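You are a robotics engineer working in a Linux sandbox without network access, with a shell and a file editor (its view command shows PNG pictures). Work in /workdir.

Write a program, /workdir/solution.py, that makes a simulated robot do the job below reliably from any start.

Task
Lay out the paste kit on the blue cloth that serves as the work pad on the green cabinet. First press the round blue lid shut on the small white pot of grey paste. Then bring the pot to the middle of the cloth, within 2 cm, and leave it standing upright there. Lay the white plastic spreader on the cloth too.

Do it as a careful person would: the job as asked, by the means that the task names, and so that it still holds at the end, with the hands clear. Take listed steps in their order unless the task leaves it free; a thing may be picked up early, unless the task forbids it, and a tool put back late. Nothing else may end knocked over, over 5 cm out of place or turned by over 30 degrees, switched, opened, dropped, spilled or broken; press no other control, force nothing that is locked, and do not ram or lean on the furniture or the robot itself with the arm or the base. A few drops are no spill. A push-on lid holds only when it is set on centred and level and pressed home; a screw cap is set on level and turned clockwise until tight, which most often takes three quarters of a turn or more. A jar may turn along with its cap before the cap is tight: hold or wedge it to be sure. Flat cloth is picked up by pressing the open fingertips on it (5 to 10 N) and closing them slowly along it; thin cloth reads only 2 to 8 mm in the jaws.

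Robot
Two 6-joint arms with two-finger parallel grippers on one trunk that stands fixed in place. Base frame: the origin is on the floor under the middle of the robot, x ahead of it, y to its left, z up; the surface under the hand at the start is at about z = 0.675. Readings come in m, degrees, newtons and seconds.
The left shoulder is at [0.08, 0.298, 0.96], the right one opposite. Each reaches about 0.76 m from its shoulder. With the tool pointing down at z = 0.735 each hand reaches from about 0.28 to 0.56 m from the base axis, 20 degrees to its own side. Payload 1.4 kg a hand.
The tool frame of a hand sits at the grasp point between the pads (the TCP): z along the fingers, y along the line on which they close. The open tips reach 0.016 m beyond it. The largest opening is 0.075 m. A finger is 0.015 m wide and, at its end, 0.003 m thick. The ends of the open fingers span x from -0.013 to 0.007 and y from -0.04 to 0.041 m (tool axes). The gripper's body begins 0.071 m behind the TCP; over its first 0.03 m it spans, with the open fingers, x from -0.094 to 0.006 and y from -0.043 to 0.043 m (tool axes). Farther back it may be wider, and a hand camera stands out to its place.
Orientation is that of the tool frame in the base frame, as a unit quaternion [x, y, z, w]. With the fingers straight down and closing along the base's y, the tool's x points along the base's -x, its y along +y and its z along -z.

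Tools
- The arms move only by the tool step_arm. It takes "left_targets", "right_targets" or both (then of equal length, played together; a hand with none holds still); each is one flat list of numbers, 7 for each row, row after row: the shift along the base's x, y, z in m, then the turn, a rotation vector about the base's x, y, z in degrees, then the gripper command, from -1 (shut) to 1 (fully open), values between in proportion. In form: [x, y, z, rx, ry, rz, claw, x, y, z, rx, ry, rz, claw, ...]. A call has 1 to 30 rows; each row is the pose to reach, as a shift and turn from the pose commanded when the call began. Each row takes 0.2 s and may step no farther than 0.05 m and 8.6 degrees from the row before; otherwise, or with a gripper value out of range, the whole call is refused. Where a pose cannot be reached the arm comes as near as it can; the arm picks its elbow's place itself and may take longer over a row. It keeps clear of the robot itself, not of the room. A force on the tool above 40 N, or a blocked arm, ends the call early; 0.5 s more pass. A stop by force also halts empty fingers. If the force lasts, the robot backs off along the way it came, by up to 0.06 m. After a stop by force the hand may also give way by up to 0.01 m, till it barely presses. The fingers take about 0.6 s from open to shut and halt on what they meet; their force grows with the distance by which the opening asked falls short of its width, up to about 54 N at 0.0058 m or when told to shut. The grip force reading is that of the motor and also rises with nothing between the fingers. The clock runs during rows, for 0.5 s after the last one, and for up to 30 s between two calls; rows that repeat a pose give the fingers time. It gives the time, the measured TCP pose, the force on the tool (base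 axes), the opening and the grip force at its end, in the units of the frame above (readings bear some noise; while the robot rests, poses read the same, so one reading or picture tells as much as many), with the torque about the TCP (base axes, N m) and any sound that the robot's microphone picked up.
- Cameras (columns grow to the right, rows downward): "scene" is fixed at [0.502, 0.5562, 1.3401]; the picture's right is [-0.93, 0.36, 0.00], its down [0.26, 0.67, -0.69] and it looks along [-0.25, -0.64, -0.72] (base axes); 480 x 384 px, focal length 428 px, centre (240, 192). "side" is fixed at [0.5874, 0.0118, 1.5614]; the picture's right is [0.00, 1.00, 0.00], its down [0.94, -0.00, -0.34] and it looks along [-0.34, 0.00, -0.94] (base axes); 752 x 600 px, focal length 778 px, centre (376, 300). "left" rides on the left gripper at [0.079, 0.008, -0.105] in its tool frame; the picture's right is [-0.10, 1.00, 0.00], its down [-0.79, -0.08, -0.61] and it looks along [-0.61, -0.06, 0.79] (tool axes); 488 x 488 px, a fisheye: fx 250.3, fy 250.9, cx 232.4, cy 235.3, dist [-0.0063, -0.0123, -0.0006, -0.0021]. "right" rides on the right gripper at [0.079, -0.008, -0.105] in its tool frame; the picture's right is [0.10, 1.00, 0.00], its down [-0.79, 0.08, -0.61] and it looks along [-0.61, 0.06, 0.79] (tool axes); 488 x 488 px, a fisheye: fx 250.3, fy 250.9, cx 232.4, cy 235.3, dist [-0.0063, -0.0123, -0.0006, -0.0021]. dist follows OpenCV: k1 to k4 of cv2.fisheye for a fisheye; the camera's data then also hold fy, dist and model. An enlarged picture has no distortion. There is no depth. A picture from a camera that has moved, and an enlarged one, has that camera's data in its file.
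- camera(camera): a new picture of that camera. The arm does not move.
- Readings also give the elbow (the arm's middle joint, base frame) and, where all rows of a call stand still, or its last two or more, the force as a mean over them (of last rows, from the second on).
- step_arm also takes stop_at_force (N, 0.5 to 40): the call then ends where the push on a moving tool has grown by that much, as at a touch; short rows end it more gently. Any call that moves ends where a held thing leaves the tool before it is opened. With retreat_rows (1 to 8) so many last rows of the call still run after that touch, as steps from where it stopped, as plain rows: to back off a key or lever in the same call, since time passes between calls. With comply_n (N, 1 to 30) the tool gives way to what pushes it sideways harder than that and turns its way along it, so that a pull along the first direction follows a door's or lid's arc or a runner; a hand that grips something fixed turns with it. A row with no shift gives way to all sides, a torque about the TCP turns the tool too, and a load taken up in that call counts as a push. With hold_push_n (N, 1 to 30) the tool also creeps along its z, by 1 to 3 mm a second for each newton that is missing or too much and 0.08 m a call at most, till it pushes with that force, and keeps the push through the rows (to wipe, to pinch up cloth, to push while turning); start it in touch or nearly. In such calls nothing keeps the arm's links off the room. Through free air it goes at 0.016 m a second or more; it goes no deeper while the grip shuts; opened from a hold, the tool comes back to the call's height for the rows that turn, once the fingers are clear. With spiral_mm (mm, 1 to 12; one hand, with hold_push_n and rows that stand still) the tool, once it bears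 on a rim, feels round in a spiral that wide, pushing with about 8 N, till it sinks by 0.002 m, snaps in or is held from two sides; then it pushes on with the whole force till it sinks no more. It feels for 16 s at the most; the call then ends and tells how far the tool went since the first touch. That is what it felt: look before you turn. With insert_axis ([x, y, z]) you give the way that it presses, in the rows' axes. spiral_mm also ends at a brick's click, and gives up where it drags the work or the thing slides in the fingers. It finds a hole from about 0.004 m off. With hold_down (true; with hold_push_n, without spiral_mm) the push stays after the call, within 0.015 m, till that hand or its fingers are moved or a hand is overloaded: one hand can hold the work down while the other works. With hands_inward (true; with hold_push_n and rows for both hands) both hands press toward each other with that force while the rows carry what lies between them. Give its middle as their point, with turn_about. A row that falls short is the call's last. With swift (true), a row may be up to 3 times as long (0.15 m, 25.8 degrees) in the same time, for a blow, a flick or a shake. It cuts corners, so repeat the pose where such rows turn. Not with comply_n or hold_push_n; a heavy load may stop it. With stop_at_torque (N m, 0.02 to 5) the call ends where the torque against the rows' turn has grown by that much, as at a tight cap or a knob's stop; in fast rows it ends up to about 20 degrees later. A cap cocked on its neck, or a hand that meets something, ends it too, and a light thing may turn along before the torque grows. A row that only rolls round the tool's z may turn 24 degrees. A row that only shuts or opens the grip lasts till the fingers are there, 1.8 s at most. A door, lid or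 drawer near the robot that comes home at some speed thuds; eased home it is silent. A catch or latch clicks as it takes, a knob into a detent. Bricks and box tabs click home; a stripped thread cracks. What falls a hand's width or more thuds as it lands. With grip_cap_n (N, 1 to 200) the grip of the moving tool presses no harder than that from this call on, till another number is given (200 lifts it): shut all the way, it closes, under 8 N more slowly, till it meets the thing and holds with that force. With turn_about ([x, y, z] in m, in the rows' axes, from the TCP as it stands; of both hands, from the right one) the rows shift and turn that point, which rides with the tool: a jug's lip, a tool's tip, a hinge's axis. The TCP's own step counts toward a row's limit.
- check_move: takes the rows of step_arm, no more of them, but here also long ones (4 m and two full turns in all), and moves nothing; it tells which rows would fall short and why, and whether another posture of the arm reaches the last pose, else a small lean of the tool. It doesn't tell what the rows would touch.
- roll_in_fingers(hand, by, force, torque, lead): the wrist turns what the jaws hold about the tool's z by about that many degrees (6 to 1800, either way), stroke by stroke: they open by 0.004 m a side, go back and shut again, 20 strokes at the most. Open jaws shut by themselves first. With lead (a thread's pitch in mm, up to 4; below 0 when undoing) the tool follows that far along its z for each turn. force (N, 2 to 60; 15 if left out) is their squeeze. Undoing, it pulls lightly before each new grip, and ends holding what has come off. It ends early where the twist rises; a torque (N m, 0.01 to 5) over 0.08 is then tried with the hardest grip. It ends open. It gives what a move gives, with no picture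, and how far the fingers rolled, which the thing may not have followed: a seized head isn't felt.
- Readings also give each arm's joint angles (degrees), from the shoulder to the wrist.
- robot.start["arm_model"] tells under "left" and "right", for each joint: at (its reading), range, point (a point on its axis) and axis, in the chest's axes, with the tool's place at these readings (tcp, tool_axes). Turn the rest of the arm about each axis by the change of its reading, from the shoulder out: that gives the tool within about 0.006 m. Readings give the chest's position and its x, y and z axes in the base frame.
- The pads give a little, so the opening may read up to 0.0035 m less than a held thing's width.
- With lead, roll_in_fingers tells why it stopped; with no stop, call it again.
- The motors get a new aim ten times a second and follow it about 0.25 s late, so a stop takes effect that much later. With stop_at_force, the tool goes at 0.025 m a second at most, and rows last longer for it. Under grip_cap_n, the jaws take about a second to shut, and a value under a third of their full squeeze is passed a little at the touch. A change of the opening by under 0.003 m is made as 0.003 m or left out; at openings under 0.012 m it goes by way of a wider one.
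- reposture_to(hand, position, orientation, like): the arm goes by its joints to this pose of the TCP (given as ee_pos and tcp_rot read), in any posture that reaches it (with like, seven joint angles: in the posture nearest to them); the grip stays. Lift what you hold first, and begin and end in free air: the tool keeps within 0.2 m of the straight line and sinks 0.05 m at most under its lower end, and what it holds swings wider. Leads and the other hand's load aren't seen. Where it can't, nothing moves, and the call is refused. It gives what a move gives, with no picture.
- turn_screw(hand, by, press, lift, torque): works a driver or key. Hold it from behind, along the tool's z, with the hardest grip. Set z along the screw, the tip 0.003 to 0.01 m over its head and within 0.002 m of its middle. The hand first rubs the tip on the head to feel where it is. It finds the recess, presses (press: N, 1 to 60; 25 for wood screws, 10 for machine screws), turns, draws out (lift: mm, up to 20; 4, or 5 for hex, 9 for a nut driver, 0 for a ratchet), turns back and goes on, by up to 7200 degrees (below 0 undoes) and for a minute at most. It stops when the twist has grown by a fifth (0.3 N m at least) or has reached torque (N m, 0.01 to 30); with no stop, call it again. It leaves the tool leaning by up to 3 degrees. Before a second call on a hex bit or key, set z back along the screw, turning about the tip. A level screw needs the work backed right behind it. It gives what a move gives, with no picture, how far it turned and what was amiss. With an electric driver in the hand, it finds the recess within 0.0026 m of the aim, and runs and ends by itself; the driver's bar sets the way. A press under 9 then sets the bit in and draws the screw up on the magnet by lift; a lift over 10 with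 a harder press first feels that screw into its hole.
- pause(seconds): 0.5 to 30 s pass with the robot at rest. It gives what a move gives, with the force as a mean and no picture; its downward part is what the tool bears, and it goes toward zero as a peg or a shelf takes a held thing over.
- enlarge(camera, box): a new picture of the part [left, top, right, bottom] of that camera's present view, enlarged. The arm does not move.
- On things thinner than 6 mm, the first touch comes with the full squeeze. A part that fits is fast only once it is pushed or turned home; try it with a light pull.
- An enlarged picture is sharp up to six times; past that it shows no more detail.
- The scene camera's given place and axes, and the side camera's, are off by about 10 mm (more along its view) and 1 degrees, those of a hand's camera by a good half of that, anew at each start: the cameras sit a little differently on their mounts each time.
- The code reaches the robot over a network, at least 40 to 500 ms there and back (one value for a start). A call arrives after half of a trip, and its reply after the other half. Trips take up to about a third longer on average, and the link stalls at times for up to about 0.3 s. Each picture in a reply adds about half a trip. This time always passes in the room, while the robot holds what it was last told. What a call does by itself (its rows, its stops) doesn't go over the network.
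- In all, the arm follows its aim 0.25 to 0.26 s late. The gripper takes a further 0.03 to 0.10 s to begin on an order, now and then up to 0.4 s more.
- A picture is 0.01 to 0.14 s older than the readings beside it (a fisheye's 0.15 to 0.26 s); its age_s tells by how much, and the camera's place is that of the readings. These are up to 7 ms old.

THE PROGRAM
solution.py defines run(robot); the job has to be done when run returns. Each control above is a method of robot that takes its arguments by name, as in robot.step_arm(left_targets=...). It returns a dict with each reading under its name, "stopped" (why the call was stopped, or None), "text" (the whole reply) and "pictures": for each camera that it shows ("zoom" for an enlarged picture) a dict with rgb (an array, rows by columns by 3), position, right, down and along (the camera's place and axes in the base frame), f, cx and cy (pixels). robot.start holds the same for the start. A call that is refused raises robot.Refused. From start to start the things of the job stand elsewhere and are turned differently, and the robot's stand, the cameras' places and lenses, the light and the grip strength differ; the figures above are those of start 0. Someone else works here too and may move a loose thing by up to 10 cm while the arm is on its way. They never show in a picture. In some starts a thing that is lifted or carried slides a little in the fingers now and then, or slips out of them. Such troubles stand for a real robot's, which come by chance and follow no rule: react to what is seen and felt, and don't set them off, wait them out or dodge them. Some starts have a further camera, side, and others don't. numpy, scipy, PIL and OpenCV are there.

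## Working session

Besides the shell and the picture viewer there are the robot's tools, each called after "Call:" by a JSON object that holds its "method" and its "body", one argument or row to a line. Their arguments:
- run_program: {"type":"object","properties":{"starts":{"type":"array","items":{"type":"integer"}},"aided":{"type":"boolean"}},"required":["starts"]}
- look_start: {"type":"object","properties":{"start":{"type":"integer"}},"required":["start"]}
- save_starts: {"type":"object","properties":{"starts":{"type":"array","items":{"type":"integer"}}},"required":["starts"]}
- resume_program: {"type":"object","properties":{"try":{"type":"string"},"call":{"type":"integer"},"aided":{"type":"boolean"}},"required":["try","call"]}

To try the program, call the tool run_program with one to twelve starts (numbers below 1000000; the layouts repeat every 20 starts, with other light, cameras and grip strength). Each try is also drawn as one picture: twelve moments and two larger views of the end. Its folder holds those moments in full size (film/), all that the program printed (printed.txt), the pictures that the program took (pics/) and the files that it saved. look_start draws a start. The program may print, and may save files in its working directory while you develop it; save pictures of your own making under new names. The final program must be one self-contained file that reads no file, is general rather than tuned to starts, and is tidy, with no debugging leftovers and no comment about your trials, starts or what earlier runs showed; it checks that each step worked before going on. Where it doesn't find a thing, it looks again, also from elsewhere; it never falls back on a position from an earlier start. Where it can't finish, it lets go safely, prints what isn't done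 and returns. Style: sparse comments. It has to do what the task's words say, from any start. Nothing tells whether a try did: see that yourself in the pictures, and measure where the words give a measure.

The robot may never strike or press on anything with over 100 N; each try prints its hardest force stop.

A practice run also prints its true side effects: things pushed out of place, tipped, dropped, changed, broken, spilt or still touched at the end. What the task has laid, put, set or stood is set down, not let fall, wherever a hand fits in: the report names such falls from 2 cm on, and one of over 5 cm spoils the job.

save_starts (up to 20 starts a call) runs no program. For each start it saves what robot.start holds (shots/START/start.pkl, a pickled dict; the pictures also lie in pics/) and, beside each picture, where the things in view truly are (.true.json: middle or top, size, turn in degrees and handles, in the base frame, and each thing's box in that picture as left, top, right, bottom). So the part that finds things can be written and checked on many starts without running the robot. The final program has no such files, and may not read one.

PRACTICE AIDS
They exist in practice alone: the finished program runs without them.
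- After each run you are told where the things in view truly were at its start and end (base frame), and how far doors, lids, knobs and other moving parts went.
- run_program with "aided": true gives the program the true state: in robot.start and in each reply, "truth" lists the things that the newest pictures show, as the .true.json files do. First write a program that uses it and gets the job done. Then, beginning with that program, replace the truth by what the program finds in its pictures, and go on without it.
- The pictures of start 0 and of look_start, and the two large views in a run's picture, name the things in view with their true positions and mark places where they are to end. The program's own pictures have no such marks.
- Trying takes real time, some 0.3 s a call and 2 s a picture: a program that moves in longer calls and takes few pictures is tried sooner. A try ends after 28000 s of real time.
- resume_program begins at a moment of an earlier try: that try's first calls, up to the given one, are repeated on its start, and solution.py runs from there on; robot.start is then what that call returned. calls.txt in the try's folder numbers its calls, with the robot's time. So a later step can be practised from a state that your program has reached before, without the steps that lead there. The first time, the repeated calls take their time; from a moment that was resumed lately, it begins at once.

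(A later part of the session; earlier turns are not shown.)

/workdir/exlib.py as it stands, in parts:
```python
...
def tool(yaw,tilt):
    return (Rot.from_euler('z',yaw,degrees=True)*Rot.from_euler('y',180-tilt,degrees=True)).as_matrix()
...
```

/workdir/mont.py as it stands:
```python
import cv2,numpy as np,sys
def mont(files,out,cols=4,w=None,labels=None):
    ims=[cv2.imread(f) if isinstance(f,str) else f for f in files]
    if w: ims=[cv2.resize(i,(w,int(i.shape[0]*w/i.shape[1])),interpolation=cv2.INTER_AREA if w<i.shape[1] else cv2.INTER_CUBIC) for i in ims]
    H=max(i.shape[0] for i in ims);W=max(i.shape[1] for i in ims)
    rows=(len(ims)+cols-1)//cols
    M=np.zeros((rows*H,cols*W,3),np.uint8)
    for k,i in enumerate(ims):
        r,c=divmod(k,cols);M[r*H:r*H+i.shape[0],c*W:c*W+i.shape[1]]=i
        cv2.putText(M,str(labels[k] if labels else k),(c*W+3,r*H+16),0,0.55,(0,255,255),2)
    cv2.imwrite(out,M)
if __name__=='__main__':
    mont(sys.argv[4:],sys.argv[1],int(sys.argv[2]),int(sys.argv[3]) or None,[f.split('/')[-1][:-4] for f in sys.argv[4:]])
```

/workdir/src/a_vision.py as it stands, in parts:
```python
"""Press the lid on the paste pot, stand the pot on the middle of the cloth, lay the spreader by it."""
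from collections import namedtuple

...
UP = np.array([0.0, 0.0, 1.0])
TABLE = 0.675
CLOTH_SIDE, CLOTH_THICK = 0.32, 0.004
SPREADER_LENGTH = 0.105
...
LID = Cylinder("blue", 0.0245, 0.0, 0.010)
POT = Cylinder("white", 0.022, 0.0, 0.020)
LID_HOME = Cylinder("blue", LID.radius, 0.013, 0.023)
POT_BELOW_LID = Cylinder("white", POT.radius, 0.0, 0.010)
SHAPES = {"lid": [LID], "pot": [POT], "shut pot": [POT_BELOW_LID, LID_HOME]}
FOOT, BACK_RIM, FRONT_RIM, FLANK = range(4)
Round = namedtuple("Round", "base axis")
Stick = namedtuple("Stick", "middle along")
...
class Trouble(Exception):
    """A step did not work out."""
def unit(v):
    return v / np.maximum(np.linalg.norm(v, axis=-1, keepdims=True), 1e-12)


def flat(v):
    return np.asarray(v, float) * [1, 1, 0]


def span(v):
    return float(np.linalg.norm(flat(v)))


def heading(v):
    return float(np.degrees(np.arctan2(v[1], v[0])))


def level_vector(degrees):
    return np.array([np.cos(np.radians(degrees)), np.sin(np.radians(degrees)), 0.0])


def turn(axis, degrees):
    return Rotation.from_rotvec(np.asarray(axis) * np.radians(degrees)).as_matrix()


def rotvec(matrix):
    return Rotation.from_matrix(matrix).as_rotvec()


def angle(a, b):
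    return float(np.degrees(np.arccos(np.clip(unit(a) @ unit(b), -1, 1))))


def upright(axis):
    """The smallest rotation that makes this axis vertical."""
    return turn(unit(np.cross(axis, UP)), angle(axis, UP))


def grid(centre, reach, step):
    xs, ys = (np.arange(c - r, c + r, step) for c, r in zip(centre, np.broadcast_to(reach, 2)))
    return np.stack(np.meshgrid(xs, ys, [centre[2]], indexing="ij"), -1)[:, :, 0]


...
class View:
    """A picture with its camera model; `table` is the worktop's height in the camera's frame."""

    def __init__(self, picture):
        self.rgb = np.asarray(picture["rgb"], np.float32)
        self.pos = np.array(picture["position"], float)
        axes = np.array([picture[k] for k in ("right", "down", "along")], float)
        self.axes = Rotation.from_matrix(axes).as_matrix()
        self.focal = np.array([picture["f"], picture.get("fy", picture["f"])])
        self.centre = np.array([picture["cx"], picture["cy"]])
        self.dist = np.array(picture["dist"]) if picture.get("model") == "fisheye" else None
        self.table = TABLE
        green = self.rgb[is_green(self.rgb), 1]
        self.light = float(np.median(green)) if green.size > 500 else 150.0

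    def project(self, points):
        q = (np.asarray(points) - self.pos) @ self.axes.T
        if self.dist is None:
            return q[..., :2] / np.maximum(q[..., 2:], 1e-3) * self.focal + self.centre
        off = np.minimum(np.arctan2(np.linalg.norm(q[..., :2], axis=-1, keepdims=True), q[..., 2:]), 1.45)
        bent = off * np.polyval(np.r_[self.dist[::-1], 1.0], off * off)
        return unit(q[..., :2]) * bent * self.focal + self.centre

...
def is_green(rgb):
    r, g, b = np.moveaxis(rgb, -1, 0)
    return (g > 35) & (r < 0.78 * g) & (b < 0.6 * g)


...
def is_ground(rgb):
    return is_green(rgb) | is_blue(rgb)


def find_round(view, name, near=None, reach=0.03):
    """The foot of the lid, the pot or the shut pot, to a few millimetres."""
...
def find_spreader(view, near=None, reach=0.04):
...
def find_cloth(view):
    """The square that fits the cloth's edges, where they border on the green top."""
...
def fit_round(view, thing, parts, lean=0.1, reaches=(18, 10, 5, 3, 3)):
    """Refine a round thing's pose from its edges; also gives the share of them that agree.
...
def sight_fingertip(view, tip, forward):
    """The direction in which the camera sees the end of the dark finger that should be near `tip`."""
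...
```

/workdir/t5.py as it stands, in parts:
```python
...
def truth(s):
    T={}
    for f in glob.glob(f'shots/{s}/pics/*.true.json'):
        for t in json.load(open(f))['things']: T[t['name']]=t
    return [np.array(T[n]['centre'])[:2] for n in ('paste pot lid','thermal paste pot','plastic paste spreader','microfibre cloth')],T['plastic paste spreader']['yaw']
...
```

```bash
cd /workdir && cat > src/b_arm.py <<'E'


# ---------------------------------------------------------------- arms

Pose = namedtuple("Pose", "at axes")

OPENING = 0.075
TIP = np.array([0.004, 0.0, 0.015])
PITCHES = range(15, 34, 2)
JOINT_PLAY = np.radians([0.2, 0.8, 0.35, 0.4, 0.3, 0.25])
JOINT_MARGIN = np.radians([5, 5, 35, 5, 5, 5])
JOINT_STIFFNESS = np.array([80, 80, 80, 10, 10, 10])


def tool_axes(yaw, pitch):
    """Fingers down and pitched toward `yaw`, closing across it."""
    return turn(UP, yaw) @ turn([0, 1, 0], 180 - pitch)


def shifted(pose, shift):
    return Pose(pose.at + shift, pose.axes)


def in_world(pose, thing):
    return Round(pose.at + pose.axes @ thing.base, pose.axes @ thing.axis)


def in_tool(pose, thing):
    return Round((thing.base - pose.at) @ pose.axes, thing.axis @ pose.axes)


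class Chain:
    """An arm's kinematics."""

    def __init__(self, model, chest):
        self.joints = np.linalg.norm(model["axis"], axis=1) > 0.5
        self.zero = np.radians(model["at"])[self.joints]
        self.low, self.high = np.radians(model["range"])[self.joints].T
        self.points = np.array(model["point"])[self.joints] + chest
        self.axes = unit(np.array(model["axis"])[self.joints])
        self.tool = Pose(np.array(model["tcp"]) + chest, Rotation.from_matrix(model["tool_axes"]).as_matrix().T)

    def forward(self, q):
        """The tool's pose and its Jacobian."""
        turns = Rotation.from_rotvec(self.axes * (q - self.zero)[:, None]).as_matrix()
        rotation, shift, axes, points = np.eye(3), np.zeros(3), [], []
        for axis, point, joint_turn in zip(self.axes, self.points, turns):
            axes.append(rotation @ axis)
            points.append(rotation @ point + shift)
            rotation = rotation @ joint_turn
            shift = points[-1] - rotation @ point
        at = rotation @ self.tool.at + shift
        return Pose(at, rotation @ self.tool.axes), np.hstack([np.cross(axes, at - np.array(points)), axes]).T

    def solve(self, goal, q):
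        """Joint angles for a pose, or None."""
        for _ in range(40):
            pose, jacobian = self.forward(q)
            miss = np.r_[goal.at - pose.at, rotvec(goal.axes @ pose.axes.T)]
            if np.abs(miss).max() < 1e-6:
                return q
            step = np.linalg.solve(jacobian.T @ jacobian + 1e-5 * np.eye(6), jacobian.T @ miss)
            q = np.clip(q + step * min(1.0, 0.4 / np.abs(step).max()), self.low, self.high)
        return None


class Arm:
    """One arm with its hand camera. Poses are the readings with the hand's true lean put in."""

    def __init__(self, robot, side):
        self.robot, self.side = robot, side
        self.chain = Chain(robot.start["arm_model"][side], np.array(robot.start["chest position"]))
        self.lean, self.table, self.levelled = np.eye(3), TABLE, False
        self.mount, self.mounts = np.zeros(3), []
        self.play, self.claw, self.parked = np.zeros(6), 1.0, False
        self.load, self.load_width, self.snapped = None, None, False
        self.take_in(robot.start)
        view = View(robot.start["pictures"][side])
        at, axes = self.read
        self.camera = Pose((view.pos - at) @ axes, view.axes @ axes)
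        self.light = view.light
        self.box = [int(v) for v in np.tile(view.project(at + axes @ TIP), 2) + [-105, -130, 105, 80]]

    def take_in(self, reply):
        def value(name):
            return reply[f"{self.side}_{name}"]

        self.read = Pose(np.array(value("ee_pos")), Rotation.from_quat(value("tcp_rot")).as_matrix())
        self.angles = np.radians(value("joint angles"))[self.chain.joints]
        self.width = value("grip_width")

    def outward(self, point):
        return unit(flat(point - self.chain.points[0]))

    def distance(self, point):
        return span(point - self.chain.points[0])

    def bearing(self, point):
        return heading(self.outward(point))

    def lean_at(self, point):
        swing = turn(UP, self.bearing(point))
        return swing @ self.lean @ swing.T

    @property
    def pose(self):
        return Pose(self.read.at, self.lean_at(self.read.at) @ self.read.axes)

    @property
    def tip(self):
        return self.pose.at + self.pose.axes @ TIP

    def as_read(self, pose):
        return Pose(pose.at, self.lean_at(pose.at).T @ pose.axes)

    def tip_at(self, point, pitch, yaw=None):
        axes = tool_axes(self.bearing(point) if yaw is None else yaw, pitch)
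        return Pose(point - axes @ TIP, axes)

    def reaches(self, pose):
        q = self.chain.solve(self.as_read(pose), self.chain.zero)
        return q is not None and np.all((q > self.chain.low + JOINT_MARGIN) & (q < self.chain.high - JOINT_MARGIN))

    def pitch_for(self, *points):
        """The least pitch of the hand that reaches all of these points, or else the greatest."""
        fitting = (p for p in PITCHES if all(self.reaches(self.tip_at(point, p)) for point in points))
        return next(fitting, PITCHES[-1])

    def follow(self, path, rubbing=True, **options):
        """Play a path of joint angles; a joint that turns is led by the play that its friction takes."""
        while len(path) > 1:
            origin, _ = self.chain.forward(path[0] + self.play)
            rows = []
            for before, q in zip(path, path[1:31]):
                if rubbing:
                    self.play = np.clip(self.play + 8 * (q - before), -JOINT_PLAY, JOINT_PLAY)
                pose, _ = self.chain.forward(q + self.play)
                rows += [*(pose.at - origin.at), *np.degrees(rotvec(pose.axes @ origin.axes.T)), self.claw]
            path = path[30:]
            self.parked = False
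            reply = self.robot.step_arm(**{f"{self.side}_targets": [float(v) for v in rows]}, **options)
            self.take_in(reply)
            self.snapped |= any("heard" in line and "snap" in line for line in reply["text"].splitlines())
            if self.load and (abs(self.width - self.load_width) > 0.3 * self.load_width):
                name, self.load = self.load, None
                raise Trouble(f"the {name} slipped out of the fingers")
            if reply["stopped"]:
                raise Trouble(reply["stopped"])

    def move(self, goal, pace=0.024, rest=1):
        """Go straight from the pose that is read to the goal, by `pace` a row."""
        start, goal = self.read, self.as_read(goal)
        twist = rotvec(goal.axes @ start.axes.T)
        count = int(max(np.linalg.norm(goal.at - start.at), 0.3 * np.linalg.norm(twist)) / pace) + 1
        path, q = [], self.angles
        for share in np.linspace(0, 1, count + 1):
            axes = Rotation.from_rotvec(share * twist).as_matrix() @ start.axes
            q = self.chain.solve(Pose(start.at + share * (goal.at - start.at), axes), q)
            if q is None:
                raise Trouble("the place is out of reach")
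            path.append(q)
        self.follow(path + [q] * rest)

    def settle(self, goal, within=0.001, pace=0.006):
        for _ in range(5):
            self.move(goal, pace)
            if np.linalg.norm(self.pose.at - goal.at) < within:
                break
        dev.note("  settle", _ + 1, (self.pose.at - goal.at) * 1000, np.degrees(rotvec(self.pose.axes @ goal.axes.T)))  # dev

    def lower(self, goal, spare=0.02):
        """Go down to the goal, or up to `spare` past it, till something bears the hand; then ease off."""
        shortfall = 0.0
        while self.pose.at[2] > goal.at[2] - spare:
            height = self.pose.at[2]
            self.move(shifted(goal, UP * (height - 0.004 - goal.at[2])), 0.002)
            sunk = height - self.pose.at[2]
            shortfall = 0.0 if sunk > 0.0028 else shortfall + 0.004 - sunk
            dev.note("  lower", (self.pose.at - goal.at) * 1000, sunk * 1000)  # dev
            if shortfall > 0.005:
                self.move(shifted(self.pose, UP * (shortfall - 0.003)), 0.002)
                return
        raise Trouble("nothing was felt under the hand")

    def press(self, point, forces):
        """Press straight down at a point of the tool by winding the soft joints through these forces."""
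        pose, jacobian = self.chain.forward(self.angles)
        down = -self.lean_at(pose.at).T @ UP
        give = jacobian.T @ np.r_[down, np.cross(pose.axes @ point, down)] / JOINT_STIFFNESS
        self.follow([self.angles + give * force for force in forces], rubbing=False)

    def open(self, width=OPENING):
        self.load, self.claw = None, 2 * min(width / OPENING, 1.0) - 1
        self.follow([self.angles] * 4)

    def grip(self, name, width, force):
        self.claw = -1.0
        self.follow([self.angles] * 5, grip_cap_n=force)
        dev.note("  grip", self.width)  # dev
        if abs(self.width - width) > 0.006:
            raise Trouble(f"the fingers missed the {name}")
        self.load, self.load_width = name, self.width

    def rise(self, height):
        """Lift the fingertips to this height over the table, if they are lower."""
        if self.tip[2] < self.table + height - 0.005:
            self.move(shifted(self.pose, UP * (self.table + height - self.tip[2])), 0.01)

    def stand_off(self, inward=-5, distance=0.26):
        """Hold the empty hand high, swung by so many degrees toward the robot's middle."""
        shoulder = self.chain.points[0]
        self.rise(0.07)
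        point = flat(shoulder) + distance * level_vector(-inward * np.sign(shoulder[1])) + UP * (TABLE + 0.24)
        self.move(self.tip_at(point, 0))

    def park(self):
        if not self.parked and not self.load:
            self.stand_off()
            self.parked = True

    def look(self, close=True):
        if close:
            picture = self.robot.enlarge(camera=self.side, box=self.box)["pictures"]["zoom"]
        else:
            picture = self.robot.camera(camera=self.side)["pictures"][self.side]
        view = View(picture, self.light)
        axes = view.axes.T @ self.camera.axes
        self.read = Pose(view.pos - axes @ self.camera.at, axes)
        self.place(view)
        if close and self.width > 0.06:
            self.sight_fingertips(view)
        return view

    def place(self, view):
        at, axes = self.pose
        view.pos, view.axes = at + axes @ (self.camera.at + self.mount), self.camera.axes @ axes.T
        view.table = self.table

    def sight_fingertips(self, view):
        """Tell where the camera truly sits on the hand from where it sees the open fingers."""
        axes, middle = self.pose.axes, self.tip
        gap = axes[:, 1] * (self.width + 0.003)
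        rays = [sight_fingertip(view, middle + s * gap / 2, axes[:, 2]) for s in (1, -1)]
        if any(ray is None for ray in rays):
            dev.note("  tips not seen")  # dev
            return
        pair = np.stack([rays[0], -rays[1]], 1)
        depths = np.linalg.lstsq(pair, gap, rcond=None)[0]
        dev.note("  tips", (self.mount + (middle - view.pos - depths @ rays / 2) @ axes) * 1000, np.linalg.norm(pair @ depths - gap) * 1000)  # dev
        if np.linalg.norm(pair @ depths - gap) < 0.0025:
            self.mounts.append(self.mount + (middle - view.pos - depths @ rays / 2) @ axes)
            self.mount = np.median(self.mounts, 0)
            self.place(view)

    def level_by(self, thing):
        """Learn the hand's lean and the table's height from a round thing that stands on the table."""
        at, fix = self.pose.at, upright(thing.axis)
        base = at + fix @ (thing.base - at)
        most_tilt, most_step = (4, 0.010) if self.levelled else (12, 0.025)
        if angle(thing.axis, UP) > most_tilt or abs(base[2] - self.table) > most_step:
            return thing
        swing = turn(UP, self.bearing(at))
        self.lean = swing.T @ fix @ swing @ self.lean
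        self.table, self.levelled = base[2], True
        return Round(base, UP)
E
python3 - <<'E'
import re
p='/workdir/src/a_vision.py'
s=open(p).read()
s=s.replace("def __init__(self, picture):","def __init__(self, picture, light=150.0):")
s=s.replace("if green.size > 500 else 150.0","if green.size > 20000 else light")
open(p,'w').write(s)
E
python3 - <<'E'
import sys;sys.path.insert(0,'/workdir/src')
from a_vision import *
import pickle
for s in range(0,20,2):
    d=pickle.load(open(f'/workdir/shots/{s}/start.pkl','rb'))
    print(s,[(c,int(is_green(View(p).rgb).sum()),View(p).light) for c,p in d['pictures'].items()])
E
```

```text
0 [('scene', 36788, 164.0), ('right', 31139, 133.0), ('left', 37608, 157.0), ('side', 114556, 166.0)]
2 [('scene', 32863, 180.0), ('right', 34584, 153.0), ('left', 38990, 187.0), ('side', 43846, 163.0)]
4 [('scene', 25971, 139.0), ('right', 30675, 182.0), ('left', 41539, 173.0), ('side', 67371, 173.0)]
6 [('scene', 33479, 176.0), ('right', 39987, 142.0), ('left', 36534, 139.0), ('side', 69416, 163.0)]
8 [('scene', 21459, 147.0), ('right', 31877, 116.0), ('left', 49546, 143.0), ('side', 71575, 126.0)]
10 [('scene', 35271, 150.0), ('right', 26032, 148.0), ('left', 36258, 133.0), ('side', 92429, 158.0)]
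12 [('scene', 30784, 146.0), ('right', 33522, 152.0), ('left', 26278, 142.0), ('side', 93000, 156.0)]
14 [('scene', 34085, 157.0), ('right', 36845, 145.0), ('left', 46219, 174.0), ('side', 44924, 154.0)]
16 [('scene', 30803, 165.0), ('right', 34931, 146.0), ('left', 31186, 160.0), ('side', 114857, 170.0)]
18 [('scene', 26450, 204.0), ('right', 34065, 149.0), ('left', 36614, 177.0), ('side', 74533, 192.0)]
```

```bash
cd /workdir && sed -i 's/green.size > 20000/green.size > 5000/' src/a_vision.py && cat > src/c_job.py <<'E'


# ---------------------------------------------------------------- the job

HOVER, CARRY = 0.045, 0.03
HOOK_TILT = 16
SEATED = 0.014
SPREADER_WIDTH, SPREADER_OPENING = 0.016, 0.04
LID_EDGES = (LID, (FOOT, BACK_RIM, FLANK))
POT_EDGES = (POT, (FOOT, FLANK))
EDGES = {"lid": [LID_EDGES], "pot": [(POT, (FOOT, BACK_RIM, FRONT_RIM, FLANK))],
         "shut pot": [(LID_HOME, (FOOT, BACK_RIM, FLANK)), (POT_BELOW_LID, (FOOT, FLANK))]}


def find(view, name, near=None, reach=0.07):
    """A thing's place in a picture, or None."""
    if name == "spreader":
        stick = find_spreader(view, near, reach)
        return stick and stick.middle
    return find_round(view, name, None if near is None else flat(near) + UP * view.table, reach)


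def free_swings(view, point, along, opening):
    """Turns of the hand about a thing, those first that leave the open fingers on bare ground."""
    def blocked(swing):
        spots = grid([0, opening / 2 + 0.002, 0], (0.009, 0.005), 0.002).reshape(-1, 3)
        spots = np.vstack([spots, -spots]) @ turn(UP, along + swing).T
        return round(4 * (1 - is_ground(view.at(point + spots)).mean()))

    return sorted((0, 25, -25, 50, -50, 75, -75), key=blocked)


def margin_on(cloth, points):
    """How far inside the cloth's edges these points lie."""
    return CLOTH_SIDE / 2 - np.abs((np.array(points) - cloth.middle) @ cloth.axes.T).max()


def ends(stick):
    return [stick.middle + s * stick.along * SPREADER_LENGTH / 2 for s in (1, -1)]


class Job:
    def __init__(self, robot):
        self.robot = robot
        self.arms = [Arm(robot, "left"), Arm(robot, "right")]
        self.fixed = [name for name in ("side", "scene") if name in robot.start["pictures"]]
        self.places, self.cloth = {}, None
        self.grasp, self.taken_from = None, None

    # ---- looking

    def views(self):
        """Pictures of the worktop: from the fixed cameras, then from hands that move about."""
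        for name in self.fixed:
            yield View(self.robot.camera(camera=name)["pictures"][name])
        for arm in self.arms:
            yield arm.look(close=False)
        for arm in self.arms:
            if not arm.load:
                self.make_way_for(arm)
                for inward, distance in ((35, 0.28), (15, 0.38), (50, 0.38)):
                    arm.stand_off(inward, distance)
                    yield arm.look(close=False)
                arm.park()

    def make_way_for(self, arm):
        for other in self.arms:
            if other is not arm:
                other.park()

    def search(self, name, arm=None):
        """Find a thing anywhere on the worktop, with this arm's camera first."""
        for view in itertools.chain([arm.look(close=False)] if arm else [], self.views()):
            place = find(view, name)
            if place is not None:
                self.places[name] = flat(place) + UP * TABLE
                dev.note("search", name, place, dev.true(name))  # dev
                return self.places[name]
        raise Trouble(f"the {name} is nowhere to be seen")

    def place_of(self, name):
        return self.places[name] if name in self.places else self.search(name)

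    def survey(self, name):
        """Where the cloth lies as seen from a thing, over the pictures that show both; and that thing's place."""
        sightings, weight = [], 0.0
        for count, view in enumerate(self.views(), 1):
            cloth = find_cloth(view)
            if cloth and name == "shut pot":
                view.table += CLOTH_THICK
            place = find(view, name) if cloth else None
            if place is not None:
                sightings.append((cloth, place, cloth.weight * (1.0 if count <= len(self.fixed) else 0.2)))
                weight += sightings[-1][2]
                dev.note("survey", count, name, (cloth.middle - place) * 1000, cloth.weight, "true", (dev.true("cloth") - dev.true(name)) * 1000)  # dev
            if weight > 0.15 and count >= len(self.fixed):
                break
        if not sightings:
            raise Trouble(f"no picture shows both the cloth and the {name}")
        cloths, places, weights = zip(*sightings)
        place = np.average(places, 0, weights)
        self.places[name] = flat(place) + UP * TABLE
        middle = np.average([cloth.middle for cloth in cloths], 0, weights)
        self.cloth = cloths[int(np.argmax(weights))]._replace(middle=flat(middle) + UP * (TABLE + CLOTH_THICK))

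    def anchor(self, name, place):
        """Move the cloth by the cameras' error, now that a hand has measured what they saw beside it."""
        error = flat(place - self.places[name])
        if span(error) < 0.045:
            self.cloth = self.cloth._replace(middle=self.cloth.middle + error)
        dev.note("anchor", name, error * 1000, "cloth off", (self.cloth.middle - dev.true("cloth")) * 1000)  # dev

    def measure(self, arm, view, name, near, reach=0.07):
        """A standing round thing's exact pose in a hand's picture, or None."""
        place = find(view, name, near, reach)
        if place is None:
            dev.note("  measure: not found", name)  # dev
            return None
        thing, share = fit_round(view, Round(place, UP), EDGES[name], 0.03 if arm.levelled else 0.1)
        dev.note("  measure", name, (thing.base - dev.true(name)) * 1000, np.degrees(thing.axis[:2]), share, "from", (place - thing.base) * 1000)  # dev
        if share < 0.4:
            return None
        thing = arm.level_by(thing)
        arm.place(view)
        return thing

    def measure_grasp(self, arm, view):
        """See how the lid, or the shut pot, sits in the fingers."""
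        expected = in_world(arm.pose, self.grasp)
        for reaches in ((8, 4, 3), (30, 18, 10, 5, 3, 3)):
            thing, share = fit_round(view, expected, EDGES[arm.load], 0.1, reaches)
            if share > 0.55:
                dev.note("  grasp", (thing.base - expected.base) * 1000, np.degrees(thing.axis - expected.axis), share)  # dev
                self.grasp = in_tool(arm.pose, thing)
                return thing
        raise Trouble(f"the {arm.load} does not sit in the fingers as it should")

    # ---- handling

    def arm_for(self, source, target):
        def effort(arm):
            can = arm.reaches(arm.tip_at(source, PITCHES[-1]))
            return not can, max(arm.distance(source), arm.distance(target))

        arm = min(self.arms, key=effort)
        self.make_way_for(arm)
        return arm

    def within_reach(self, arm, point, pitch):
        """The point, or as far toward it as the arm gets."""
        steps = (point - arm.outward(point) * back for back in np.arange(0, 0.3, 0.005))
        return next((step for step in steps if arm.reaches(arm.tip_at(step, pitch))), point)

    def pick_round(self, arm, name, *later):
        """Take the lid or the shut pot by the lid's sides, pitched so as to reach the later places too."""
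        place, grip_height = self.place_of(name), SHAPES[name][-1].bottom + 0.002
        height, swing = HOVER + 0.02, None
        for _ in range(9):
            pitch = arm.pitch_for(place, *later)
            point = self.within_reach(arm, place + UP * (grip_height + height), pitch + 6)
            goal = arm.tip_at(point - arm.outward(point) * 0.003, pitch, arm.bearing(point) + (swing or 0))
            if height > 0.02:
                arm.move(goal)
            else:
                arm.settle(goal, 0.0015)
            view = arm.look()
            thing = self.measure(arm, view, name, place)
            if thing is None:
                arm.rise(HOVER + grip_height)
                place, height, swing = self.search(name, arm), HOVER + 0.02, None
                continue
            if not arm.mounts or height > HOVER and name in self.places and swing is None:
                if len(arm.mounts) < 2 and name == "lid":
                    self.anchor(name, thing.base)
            self.places[name] = place = thing.base
            miss = place + UP * (grip_height + height) - arm.outward(place) * 0.003 - arm.tip
            dev.note("pick", name, pitch, height, miss * 1000, "true", (dev.true(name) - arm.tip) * 1000)  # dev
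            if height == 0 and span(miss) < 0.003 and -0.002 < miss[2] < 0.0015:
                self.grasp, self.taken_from = in_tool(arm.pose, thing), arm.pose
                arm.grip(name, 2 * LID.radius - 0.001, 40)
                sideways = (self.grasp.base - TIP)[1]
                self.grasp = self.grasp._replace(base=self.grasp.base - [0, sideways, 0])
                arm.rise(CARRY + grip_height)
                return
            if swing is None or span(miss) > 0.015:
                swings = free_swings(view, place, arm.bearing(place), OPENING)
                swing = next((s for s in swings if arm.reaches(arm.tip_at(place, pitch, arm.bearing(place) + s))), 0)
                height = 0.02 + LID.top if height > HOVER else max(height, 0.02 + LID.top)
                arm.rise(height + grip_height)
            else:
                height = 0.0 if span(miss) < 0.008 else height
        raise Trouble(f"the hand did not get to the {name}")

    def holding_at(self, arm, base, tilt=0.0):
        """The pose that puts the held round thing here, level or with its near edge tilted down."""
        outward = arm.outward(base)
        pitch = angle(self.grasp.axis, [0, 0, -1])
        axes = tool_axes(heading(outward), pitch)
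        axes = turn(np.cross(outward, UP), tilt) @ upright(axes @ self.grasp.axis) @ axes
        return Pose(base - axes @ self.grasp.base, axes)

    def put_down(self, arm, goal, opening):
        arm.settle(shifted(goal, UP * 0.012), 0.002, 0.01)
        arm.lower(goal)
        arm.open(opening)
        arm.move(shifted(arm.pose, UP * HOVER), 0.008)

    def let_go(self):
        """Set down whatever is held, and lift the hands clear."""
        for arm in self.arms:
            if arm.load:
                try:
                    arm.move(shifted(arm.pose, UP * max(0.0, self.taken_from.at[2] + CARRY - arm.pose.at[2])), 0.01)
                    arm.move(shifted(self.taken_from, UP * CARRY), 0.015)
                    arm.lower(self.taken_from)
                except (Trouble, self.robot.Refused) as trouble:
                    print(f"While setting down: {trouble}.")
            arm.open(max(arm.width + 0.015, SPREADER_OPENING))
            arm.rise(0.07)
            arm.open()

    # ---- first step: the lid

    def shut_pot(self):
        if self.cloth is None:
            self.survey("lid")
        pot = self.place_of("pot")
        arm = self.arm_for(self.place_of("lid"), pot)
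        self.pick_round(arm, "lid", pot, self.cloth.middle)
        for _ in range(4):
            if self.hook_lid_on(arm, self.hover_over_pot(arm)) and self.press_lid(arm):
                return
            arm.rise(CARRY + 0.01)
        raise Trouble("the lid did not go home")

    def hook_pose(self, arm, pot, height, ahead, tilt=HOOK_TILT):
        """The held lid's near edge at this height on the pot, and this much beyond the centred place."""
        outward = arm.outward(pot)
        edge = pot + outward * (ahead - LID.radius) + UP * height
        return self.holding_at(arm, edge + turn(np.cross(outward, UP), tilt) @ outward * LID.radius, tilt)

    def hover_over_pot(self, arm):
        """Bring the lid, tilted, just over the pot's rim; gives the pot's foot."""
        pot = flat(self.places["pot"]) + UP * arm.table
        seen = False
        for _ in range(6):
            if not seen:
                back = self.within_reach(arm, pot - arm.outward(pot) * 0.01, angle(self.grasp.axis, -UP * [1, 1, 1]))
                arm.move(self.holding_at(arm, back + UP * 0.036), 0.015)
                view = arm.look()
                self.measure_grasp(arm, view)
                thing = self.measure(arm, view, "pot", pot)
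                if thing is None:
                    arm.move(shifted(arm.pose, -arm.outward(pot) * 0.06), 0.015)
                    pot = flat(self.search("pot", arm)) + UP * arm.table
                    continue
                self.places["pot"] = pot = thing.base
                seen = True
                arm.move(self.hook_pose(arm, pot, 0.032, -0.004), 0.01)
            arm.settle(self.hook_pose(arm, pot, 0.026, -0.004))
            view = arm.look()
            self.measure_grasp(arm, view)
            thing, share = fit_round(view, Round(pot, UP), [POT_EDGES], 1e-3, (25, 12, 6, 3, 3))
            seen = share > 0.55
            dev.note("hover", (thing.base - pot) * 1000, share, dev.gap())  # dev
            if seen:
                self.places["pot"] = pot = thing.base
                if np.linalg.norm(self.hook_pose(arm, pot, 0.026, -0.004).at - arm.pose.at) < 0.002:
                    return pot
            else:
                arm.rise(CARRY + 0.01)
        raise Trouble("the lid did not get over the pot")

    def hook_lid_on(self, arm, pot):
        """Catch the pot's rim in the lid's low edge, so that the pot centres itself, and level the lid."""
        arm.settle(self.hook_pose(arm, pot, 0.0165, -0.004), 0.0012, 0.002)
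        dev.note("hook down", dev.gap())  # dev
        arm.move(self.hook_pose(arm, pot, 0.0165, 0.004), 0.002)
        dev.note("hook swept", dev.gap())  # dev
        arm.move(self.hook_pose(arm, pot, SEATED, 0.009, 0), 0.004)
        dev.note("hook level", dev.gap())  # dev
        arm.move(shifted(arm.pose, -UP * 0.003), 0.002)
        view = arm.look()
        lid = self.measure_grasp(arm, view)
        under = flat(lid.base) + UP * pot[2]
        thing, share = fit_round(view, Round(under, UP), [(POT_BELOW_LID, (FOOT, FLANK))], 1e-3)
        self.places["pot"] = thing.base if share > 0.5 else under
        gap = lid.base - thing.base
        dev.note("seated?", gap * 1000, share, np.degrees(lid.axis[:2]), dev.gap(), arm.snapped)  # dev
        return share > 0.5 and gap[2] < SEATED + 0.0025 and span(gap) < 0.003

    def press_lid(self, arm):
        """Press till the lid snaps; it is home if the pot then comes up with it."""
        force = 0
        for more in (12, 18, 24, 30):
            arm.press(self.grasp.base, [*np.arange(force, more, 2.0), more, more])
            force = more
            dev.note("press", force, arm.snapped, dev.gap())  # dev
            if arm.snapped:
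                break
        arm.press(self.grasp.base, np.linspace(force, 0, 8))
        arm.rise(0.035)
        view = arm.look()
        lid = self.measure_grasp(arm, view)
        pot = Round(lid.base - lid.axis * LID_HOME.bottom, lid.axis)
        fitted, share = fit_round(view, pot, [(POT_BELOW_LID, (FOOT, FLANK))], 1e-3, (6, 3, 3))
        dev.note("follows?", (fitted.base - pot.base) * 1000, share, dev.gap())  # dev
        if share < 0.5 or np.linalg.norm(fitted.base - pot.base) > 0.004:
            return False
        arm.load, self.grasp = "shut pot", in_tool(arm.pose, pot)
        self.places["shut pot"] = self.places["pot"]
        self.taken_from = self.holding_at(arm, self.places["pot"])
        return True

    # ---- second step: the pot

    def centre_pot(self):
        for _ in range(5):
            arm = next((arm for arm in self.arms if arm.load), None)
            if arm is None:
                for each in self.arms:
                    each.park()
                self.survey("shut pot")
                pot = self.places["shut pot"]
                if span(self.cloth.middle - pot) < 0.010:
                    return
                arm = self.arm_for(pot, self.cloth.middle)
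                self.pick_round(arm, "shut pot", self.cloth.middle)
            self.stand_pot(arm)
        raise Trouble("the pot did not get to the middle of the cloth")

    def stand_pot(self, arm):
        middle = flat(self.cloth.middle) + UP * (arm.table + CLOTH_THICK)
        goal = self.within_reach(arm, middle, angle(self.grasp.axis, [0, 0, -1]))
        arm.move(self.holding_at(arm, goal + UP * 0.025), 0.015)
        self.measure_grasp(arm, arm.look())
        self.put_down(arm, self.holding_at(arm, goal), OPENING)
        pot = self.measure(arm, arm.look(), "shut pot", goal)
        if pot is None or angle(pot.axis, UP) > 10:
            raise Trouble("the pot is not seen to stand")
        self.places["shut pot"] = pot.base

    # ---- third step: the spreader

    def spot_for_spreader(self, arm):
        """A place on the cloth that is clear of its edges and of the pot, and easy to reach."""
        def merit(middle):
            stick = Stick(middle, arm.outward(middle))
            body = np.linspace(*ends(stick), 9)
            from_pot = np.linalg.norm(flat(body - self.places["shut pot"]), axis=1).min() - LID.radius - 0.015
            room = min(margin_on(self.cloth, body), from_pot, 0.05)
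            return room - max(arm.distance(middle) - 0.56, 0) - 0.02 * span(middle - self.places["spreader"])

        return max(grid(self.cloth.middle, CLOTH_SIDE / 2, 0.01).reshape(-1, 3), key=merit)

    def spreader_grasp(self, arm, stick, pitch, height):
        """The hand over the spreader's middle, closing across it, turned as little as it can be."""
        bearing = arm.bearing(stick.middle)
        yaw = bearing + (heading(stick.along) - bearing + 90) % 180 - 90
        ways = itertools.product((0, 15, 30), (pitch, PITCHES[-1], 0))
        poses = (arm.tip_at(stick.middle + UP * height, p, yaw - skew * np.sign(yaw - bearing)) for skew, p in ways)
        pose = next((pose for pose in poses if arm.reaches(pose)), None)
        if pose is None:
            raise Trouble("the spreader is out of reach")
        return pose

    def pick_spreader(self, arm, pitch):
        place, close = self.places["spreader"], False
        point = flat(place) + UP * (arm.table + HOVER + 0.02)
        arm.move(arm.tip_at(point, arm.pitch_for(point)))
        for _ in range(7):
            stick = find_spreader(arm.look(close), place, 0.04 if close else 0.13)
            if stick is None:
                place, close = self.search("spreader", arm), False
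                point = flat(place) + UP * (arm.table + HOVER + 0.02)
                arm.move(arm.tip_at(point, arm.pitch_for(point)))
                continue
            self.places["spreader"] = place = stick.middle
            goal = self.spreader_grasp(arm, stick, pitch, 0.0)
            dev.note("spreader", (stick.middle - dev.true("spreader")) * 1000, (goal.at - arm.pose.at) * 1000, np.degrees(rotvec(goal.axes @ arm.pose.axes.T)))  # dev
            if close and span(goal.at - arm.pose.at) < 0.005 and angle(goal.axes[:, 1], arm.pose.axes[:, 1]) < 6:
                arm.open(SPREADER_OPENING)
                arm.settle(shifted(goal, UP * 0.012), 0.002)
                arm.lower(goal)
                self.taken_from = arm.pose
                arm.grip("spreader", SPREADER_WIDTH, 25)
                arm.move(shifted(arm.pose, UP * CARRY), 0.01)
                return
            arm.move(shifted(goal, UP * (0.03 if close else HOVER)))
            close = True
        raise Trouble("the hand did not get to the spreader")

    def lay_spreader(self):
        place = self.search("spreader")
        arm = self.arm_for(place, place)
        spot = self.spot_for_spreader(arm)
        self.pick_spreader(arm, arm.pitch_for(spot))
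        pitch = angle(arm.pose.axes[:, 2], -UP)
        spot = self.within_reach(arm, flat(spot) + UP * (arm.table + CLOTH_THICK), pitch)
        arm.move(arm.tip_at(spot + UP * (CARRY - CLOTH_THICK), pitch), 0.015)
        self.put_down(arm, arm.tip_at(spot, pitch), 0.03)
        arm.open()
        view = arm.look()
        stick = find_spreader(view, spot)
        dev.note("laid", stick, dev.true("spreader"))  # dev
        if stick is None or margin_on(self.cloth, ends(stick)) < 0.005:
            raise Trouble("the spreader does not lie on the cloth")

    def attempt(self, step):
        for _ in range(4):
            try:
                step()
                return True
            except (Trouble, self.robot.Refused) as trouble:
                print(f"Trouble: {trouble}.")
                self.let_go()
        return False


def run(robot):
    job = Job(robot)
    for arm in job.arms:
        arm.park()
    for step in (job.shut_pot, job.centre_pot, job.lay_spreader):
        if not job.attempt(step):
            print("not done", step.__name__)
            break
    for arm in job.arms:
        arm.park()
E
cat > src/z_dev.py <<'E'


import pickle
class Dev:
    NAMES = {"lid": "paste pot lid", "pot": "thermal paste pot", "shut pot": "thermal paste pot", "spreader": "plastic paste spreader", "cloth": "microfibre cloth"}
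    def __init__(self): self.truth = {}; self.log = []; self.t = 0
    def take(self, r):
        for t in (r.get("truth") or []): self.truth[t["name"]] = t
        self.t = r.get("time_s", self.t)
    def true(self, name):
        t = self.truth.get(self.NAMES[name])
        if t is None: return np.full(3, np.nan)
        return np.array(t["centre"]) - UP * (t["size"][2] / 2 if "size" in t else 0)
    def gap(self):
        l, p = self.truth.get("paste pot lid"), self.truth.get("thermal paste pot")
        if not l or not p: return ""
        return f"| true lid-pot {np.round((self.true('lid') - self.true('pot')) * 1000).astype(int)} tilt {l['tilt']} {p['tilt']} pot {p['centre']}"
    def note(self, *a):
        def f(x):
            if isinstance(x, np.ndarray): return np.array2string(x, precision=1 if np.nanmax(np.abs(np.r_[x.ravel(), 0])) > 0.95 else 3, suppress_small=True)
            if isinstance(x, float): return f"{x:.3g}"
            return str(x)
        print(f"[{len(self.log) - 1} {self.t}]", *map(f, a))
dev = Dev()
class Proxy:
    def __init__(self, robot):
        self.robot, self.start, self.Refused = robot, robot.start, robot.Refused
        dev.take(robot.start); dev.log.append(("start", {}, robot.start))
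    def __getattr__(self, name):
        def call(**k):
            r = getattr(self.robot, name)(**k); dev.take(r); dev.log.append((name, k, r))
            h = [l for l in r["text"].splitlines() if "heard" in l]
            if h or r["stopped"]: dev.note("   !!", h, r["stopped"])
            return r
        return call
real_run = run
def run(robot):
    try: real_run(Proxy(robot))
    finally: pickle.dump(dev.log, open("log.pkl", "wb"))
E
cat > build.py <<'E'
import sys
dev = len(sys.argv) > 1
s = ''.join(open(f'/workdir/src/{n}.py').read() for n in ['a_vision','b_arm','c_job'] + ['z_dev']*dev)
if not dev: s = ''.join(l for l in s.splitlines(True) if not l.rstrip().endswith('# dev'))
compile(s,'solution.py','exec')
open('/workdir/solution.py','w').write(s)
print(len(s.splitlines()),'lines')
E
sed -i 's/^from collections import namedtuple/import itertools\nfrom collections import namedtuple/' src/a_vision.py
python3 build.py dev && python3 - <<'E'
import pickle,time
from solution import *
class R: pass
for s in (0,4,6,19):
    r=R();r.start=pickle.load(open(f'/workdir/shots/{s}/start.pkl','rb'))
    j=Job(r);a=j.arms[0]
    t=time.time()
    print(a.box,j.arms[1].box,[(d,a.pitch_for(np.array([0.06+d,0.3,0.677]))) for d in (0.25,0.3,0.5,0.55,0.58,0.6,0.62)],time.time()-t)
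    print([j.arms[1].pitch_for(np.array([0.5,-0.1,0.677]))], a.reaches(a.tip_at(np.array([0.3,0.1,0.677]),15,60)))
E
```

```text
1061 lines
[127, 80, 337, 290] [126, 80, 336, 290] [(0.25, 33), (0.3, 15), (0.5, 15), (0.55, 17), (0.58, 23), (0.6, 29), (0.62, 33)] 0.13009953498840332
[15] True
[126, 81, 336, 291] [127, 78, 337, 288] [(0.25, 33), (0.3, 15), (0.5, 15), (0.55, 17), (0.58, 23), (0.6, 29), (0.62, 33)] 0.10919356346130371
[15] True
[126, 80, 336, 290] [128, 78, 338, 288] [(0.25, 33), (0.3, 15), (0.5, 15), (0.55, 17), (0.58, 23), (0.6, 29), (0.62, 33)] 0.11304616928100586
[15] True
[127, 81, 337, 291] [129, 80, 339, 290] [(0.25, 33), (0.3, 15), (0.5, 15), (0.55, 17), (0.58, 23), (0.6, 29), (0.62, 33)] 0.10987019538879395
[15] True
```

Call:
{"method": "run_program", "body": {
  "starts": [0],
  "aided": true
}}

```text
start 0: the program ran to its end; ended at 350 s after 276 calls; force stops 0; side effects: none; picture: runs/007_start0/film.png
truly, at the start (base frame, m): thermal paste pot middle [0.523, 0.227, 0.685], turned 37.0 degrees; microfibre cloth middle [0.451, -0.061, 0.678], its own corners [[0.286, 0.108, 0.678], [0.283, -0.215, 0.679], [0.606, -0.223, 0.678], [0.608, 0.1, 0.68]], 100% lying open; plastic paste spreader middle [0.35, 0.161, 0.678], turned 68.0 degrees; paste pot lid middle [0.44, 0.17, 0.68], turned -90.0 degrees; laptop processor middle [0.676, -0.092, 0.761], turned -90.0 degrees; top second small parts cabinet drawer middle [0.715, -0.092, 0.923], slid to 0.0 (shut 0.0, open 0.125); top left small parts cabinet drawer middle [0.715, 0.005, 0.923], slid to 0.0 (shut 0.0, open 0.125); second second small parts cabinet drawer middle [0.715, -0.092, 0.85], slid to 0.0 (shut 0.0, open 0.125); wireless card middle [0.681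, 0.005, 0.761], turned -90.0 degrees; second left small parts cabinet drawer middle [0.715, 0.005, 0.85], slid to 0.0 (shut 0.0, open 0.125); top third small parts cabinet drawer middle [0.715, -0.189, 0.923], slid to 0.0 (shut 0.0, open 0.125); second third small parts cabinet drawer middle [0.715, -0.189, 0.85], slid to 0.0 (shut 0.0, open 0.125); third second small parts cabinet drawer middle [0.715, -0.092, 0.777], slid to 0.0 (shut 0.0, open 0.125); third left small parts cabinet drawer middle [0.715, 0.005, 0.777], slid to 0.0 (shut 0.0, open 0.125); copper heat sink middle [0.635, 0.241, 0.68], turned -90.0 degrees; laptop processor middle [0.716, -0.092, 0.761], turned -90.0 degrees
truly, at the end (base frame, m): thermal paste pot middle [0.527, 0.225, 0.685], turned 38.0 degrees; microfibre cloth middle [0.451, -0.061, 0.678], its own corners [[0.286, 0.108, 0.678], [0.283, -0.215, 0.679], [0.606, -0.223, 0.678], [0.608, 0.1, 0.68]], 100% lying open; plastic paste spreader middle [0.35, 0.161, 0.678], turned 68.0 degrees; paste pot lid middle [0.437, 0.168, 0.68], turned -91.0 degrees; top right small parts cabinet drawer middle [0.715, -0.286, 0.923], slid to 0.0 (shut 0.0, open 0.125); second right small parts cabinet drawer middle [0.715, -0.286, 0.85], slid to 0.0 (shut 0.0, open 0.125); copper heat sink middle [0.635, 0.241, 0.68], turned -90.0 degrees; top third small parts cabinet drawer middle [0.715, -0.189, 0.923], slid to 0.0 (shut 0.0, open 0.125); second third small parts cabinet drawer middle [0.715, -0.189, 0.85], slid to 0.0 (shut 0.0, open 0.125); third right small parts cabinet drawer middle [0.715, -0.286, 0.777], slid to 0.0 (shut 0.0, open 0.125); third third small parts cabinet drawer middle [0.715, -0.189, 0.777], slid to 0.0 (shut 0.0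, open 0.125)
truly, parts that move: top second small parts cabinet drawer slides from 0 (shut) to 125 (open) mm: 0 at the start, 0 to 0 on the way, 0 at the end; top left small parts cabinet drawer slides from 0 (shut) to 125 (open) mm: 0 at the start, 0 to 0 on the way, 0 at the end; second second small parts cabinet drawer slides from 0 (shut) to 125 (open) mm: 0 at the start, 0 to 0 on the way, 0 at the end; second left small parts cabinet drawer slides from 0 (shut) to 125 (open) mm: 0 at the start, 0 to 0 on the way, 0 at the end; top third small parts cabinet drawer slides from 0 (shut) to 125 (open) mm: 0 at the start, 0 to 0 on the way, 0 at the end; second third small parts cabinet drawer slides from 0 (shut) to 125 (open) mm: 0 at the start, 0 to 0 on the way, 0 at the end; third second small parts cabinet drawer slides from 0 (shut) to 125 (open) mm: 0 at the start, 0 to 0 on the way, 0 at the end; third left small parts cabinet drawer slides from 0 (shut) to 125 (open) mm: 0 at the start, 0 to 0 on the way, 0 at the end
.1]   lower [1.  0.3 0.1] 0.9
[218 274.5]   tips [ 5.  -5.6  2.4] 0.192
[218 274.5]   measure lid [-3.8  0.7 -0.6] [ 3.5 -1.6] 0.978 from [-2.8  0.9  3.6]
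[218 274.5] pick lid 15 0.065 [-5.3 -0.1 -0.9] true [ -3.7   0.6 -67.1]
[220 276.2]   tips [ 5.6 -5.5  2.8] 0.448
[220 276.2]   measure lid [ 1.3 -1.8 -0.6] [-0.051  0.057] 0.978 from [-0.882  0.081 -0.284]
[220 276.2] pick lid 15 0.03 [ 4.7 -3.3  0.9] true [  6.3  -2.5 -30.5]
[223 280.9]   settle 3 [ 0.292 -0.811  0.644] [-0.168 -0.261  0.116]
[224 280.9]   tips [ 5.8 -5.6  2.2] 0.374
[224 280.9]   measure lid [ 1.  -1.8 -0.1] [-0.298  0.082] 0.946 from [-1.9  1.4 -0.4]
[224 280.9] pick lid 15 0 [-0.32   0.521 -0.142] true [ 1.7  1.4 -2. ]
[225 284.0]   grip 0.0476
[228 288.2]   grasp [ 1.1 -0.4  0.3] [-0.036 -0.362  0.002] 0.87
[228 288.2]   measure pot [1.1 2.9 1.4] [-0.43   0.026] 0.352 from [ 4.6  0.1 -1.5]
[231 290.4] search pot [0.524 0.225 0.675] [0.527 0.225 0.675]
[233 293.2]   grasp [-0.184  0.012  0.168] [ 0.076 -0.182 -0.001] 0.87
[233 293.2]   measure pot [-0.4  0.6  3. ] [-2.1  0.9] 0.383 from [ 3.9 -0.6 -3.2]
[236 295.6] search pot [0.524 0.225 0.675] [0.527 0.225 0.675]
[238 298.5]   grasp [-0.006  0.004  0.003] [-0.015  0.008  0.   ] 0.848
[238 298.5]   measure pot [0.2 1.6 2.9] [-2.5  0.5] 0.367 from [ 2.5 -0.8 -3.1]
[241 300.8] search pot [0.524 0.226 0.675] [0.527 0.225 0.675]
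[243 303.9]   grasp [ 0.175 -0.001 -0.145] [-0.097  0.059  0.   ] 0.859
[243 303.9]   measure pot [0.1 2.2 2.3] [-1.7  0.7] 0.367 from [ 2.4 -1.7 -2.5]
[246 306.1] search pot [0.524 0.225 0.675] [0.527 0.225 0.675]
[248 308.9]   grasp [-0.143 -0.009  0.106] [ 0.079 -0.127 -0.   ] 0.848
[248 308.9]   measure pot [0.1 0.1 2.1] [-1.4  0.1] 0.359 from [ 0.4 -0.1 -2.2]
[251 311.2] search pot [0.524 0.226 0.675] [0.527 0.225 0.675]
[253 314.3]   grasp [-0.044  0.014  0.039] [ 0.011 -0.029 -0.   ] 0.837
[253 314.3]   measure pot [0.9 3.  2. ] [-1.   0.2] 0.359 from [ 3.4 -0.8 -2.1]
[256 316.4] search pot [0.524 0.226 0.675] [0.527 0.225 0.675]
Trouble: the lid did not get over the pot.
[259 322.1]   lower [ 0.7 -1.1 25. ] 3.4
[260 323.7]   lower [-0.6  0.2 21.9] 3.1
[261 325.2]   lower [-0.2 -0.6 17.7] 4.2
[262 326.8]   lower [ 1.2  0.2 15.1] 2.6
[263 328.3]   lower [ 0.7 -1.  11.4] 3.7
[264 329.8]   lower [-1.6  1.4  4.9] 6.5
[265 331.4]   lower [ 0.7 -1.   2.1] 2.8
[266 333.0]   lower [ 0.264  0.9   -0.832] 2.9
[267 334.5]   lower [-0.336 -0.6   -0.932] 0.1
[268 336.1]   lower [ 0.3  0.9 -1.1] 0.2
not done shut_pot
```

```bash
cd /workdir && head -42 runs/007_start0/printed.txt | cut -c1-200; ls runs/007_start0/pics | grep png | head -40 | tr '\n' ' '
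```

```text
[3 4.9] survey 1 lid [   7.8 -231.6    4. ] 1 true [  11. -231.    3.]
[4 4.9] survey 2 lid [   7.1 -236.3    4. ] 0.0565 true [  11. -231.    3.]
[5 4.9] search pot [0.519 0.227 0.675] [0.523 0.227 0.675]
[7 9.7]   tips [ 5.6 -5.6  1.4] 0.294
[7 9.7]   measure lid [ 0.3 -3.6 -0. ] [0.2 1.2] 0.967 from [-0.881  0.398  0.031]
[7 9.7] anchor lid [ 2.8  0.6 -0. ] cloth off [-2.5 -2.7  1. ]
[7 9.7] pick lid 15 0.065 [3.4 0.2 1.1] true [  5.6   1.  -65.9]
[9 11.5]   tips [ 6.  -5.5  2.2] 0.519
[9 11.5]   measure lid [ 1.1 -0.2 -0.4] [-0.05   0.065] 0.978 from [-1.2  0.6  0.4]
[9 11.5] pick lid 15 0.03 [1.  1.1 1.5] true [  2.8   0.3 -30.1]
[10 13.9]   settle 1 [-1.  -0.4  0.7] [ 0.01   0.113 -0.25 ]
[11 13.9]   tips [ 6.5 -5.5  1.7] 0.443
[11 13.9]   measure lid [ 1.   0.3 -0.4] [-0.317  0.107] 0.924 from [-2.9  2.1 -0.1]
[11 13.9] pick lid 15 0 [ 1.1  0.4 -0.6] true [ 3.1 -0.9 -2.2]
[12 16.6]   grip 0.0476
[15 20.6]   grasp [-0.172 -0.235  0.451] [ 0.215 -0.47  -0.004] 0.859
[15 20.6]   measure pot [-0.6  2.4  3.9] [-3.7  0.8] 0.391 from [ 6.1 -0.4 -4.3]
[18 22.9] search pot [0.52  0.226 0.675] [0.523 0.227 0.675]
[20 25.8]   grasp [-0.249  0.027  0.207] [ 0.128 -0.08  -0.001] 0.826
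[20 25.8]   measure pot [0.3 1.9 1.1] [ 0.125 -0.158] 0.344 from [ 3.2 -1.9 -1.5]
[23 28.1] search pot [0.518 0.226 0.675] [0.523 0.227 0.675]
[25 31.0]   grasp [ 0.11  -0.016 -0.078] [-0.119 -0.082  0.   ] 0.826
[25 31.0]   measure pot [-0.2  0.4  2.2] [-0.906  0.147] 0.352 from [ 3.8 -1.5 -2.5]
[28 33.2] search pot [0.518 0.226 0.675] [0.523 0.227 0.675]
[30 36.0]   grasp [ 0.054 -0.028 -0.065] [-0.011  0.055 -0.   ] 0.837
[30 36.0]   measure pot [ 0.  -0.3  1.3] [0.464 0.091] 0.359 from [ 3.7 -1.7 -1.6]
[33 38.2] search pot [0.518 0.226 0.675] [0.523 0.227 0.675]
[35 41.0]   grasp [-0.105  0.026  0.088] [ 0.089 -0.006 -0.001] 0.815
[35 41.0]   measure pot [0.5 1.3 1. ] [ 0.252 -0.287] 0.344 from [ 2.5 -1.  -1.4]
[38 43.4] search pot [0.518 0.226 0.675] [0.523 0.227 0.675]
[40 46.2]   grasp [-0.028 -0.001  0.006] [ 0.08   0.058 -0.001] 0.837
[40 46.2]   measure pot [0.647 0.58  0.473] [ 1.2 -0.5] 0.352 from [ 2.4 -1.1 -0.8]
[43 48.6] search pot [0.518 0.226 0.675] [0.523 0.227 0.675]
Trouble: the lid did not get over the pot.
[46 54.3]   lower [ 1.3 -1.1 26.5] 3.6
[47 55.9]   lower [-1.9  0.5 21.6] 4.9
[48 57.4]   lower [ 2.1 -0.4 18.7] 2.9
[49 58.9]   lower [-1.4 -0.5 14. ] 4.7
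[50 60.5]   lower [ 0.7  1.2 10.6] 3.4
[51 62.0]   lower [ 1.4 -2.2  6.8] 3.8
[52 63.6]   lower [1.1 1.  2.3] 4.5
[53 65.1]   lower [-0.6 -1.  -0. ] 2.3
000_left.png 000_right.png 000_scene.png 000_side.png 003_side.png 005_scene.png 006_side.png 008_zoom.png 011_zoom.png 013_zoom.png 018_zoom.png 021_left.png 022_side.png 024_zoom.png 027_left.png 028_side.png 030_zoom.png 033_left.png 034_side.png 036_zoom.png 039_left.png 040_side.png 042_zoom.png 045_left.png 046_side.png 048_zoom.png 051_left.png 052_side.png 077_zoom.png 079_zoom.png 082_zoom.png 087_zoom.png 089_left.png 090_side.png 093_zoom.png 095_left.png 096_side.png 099_zoom.png 101_left.png 102_side.png 
```

```bash
cd /workdir && python3 mont.py v/m.png 3 400 runs/007_start0/pics/{018_zoom,021_left,024_zoom}.png
```

```text
(no output)
```

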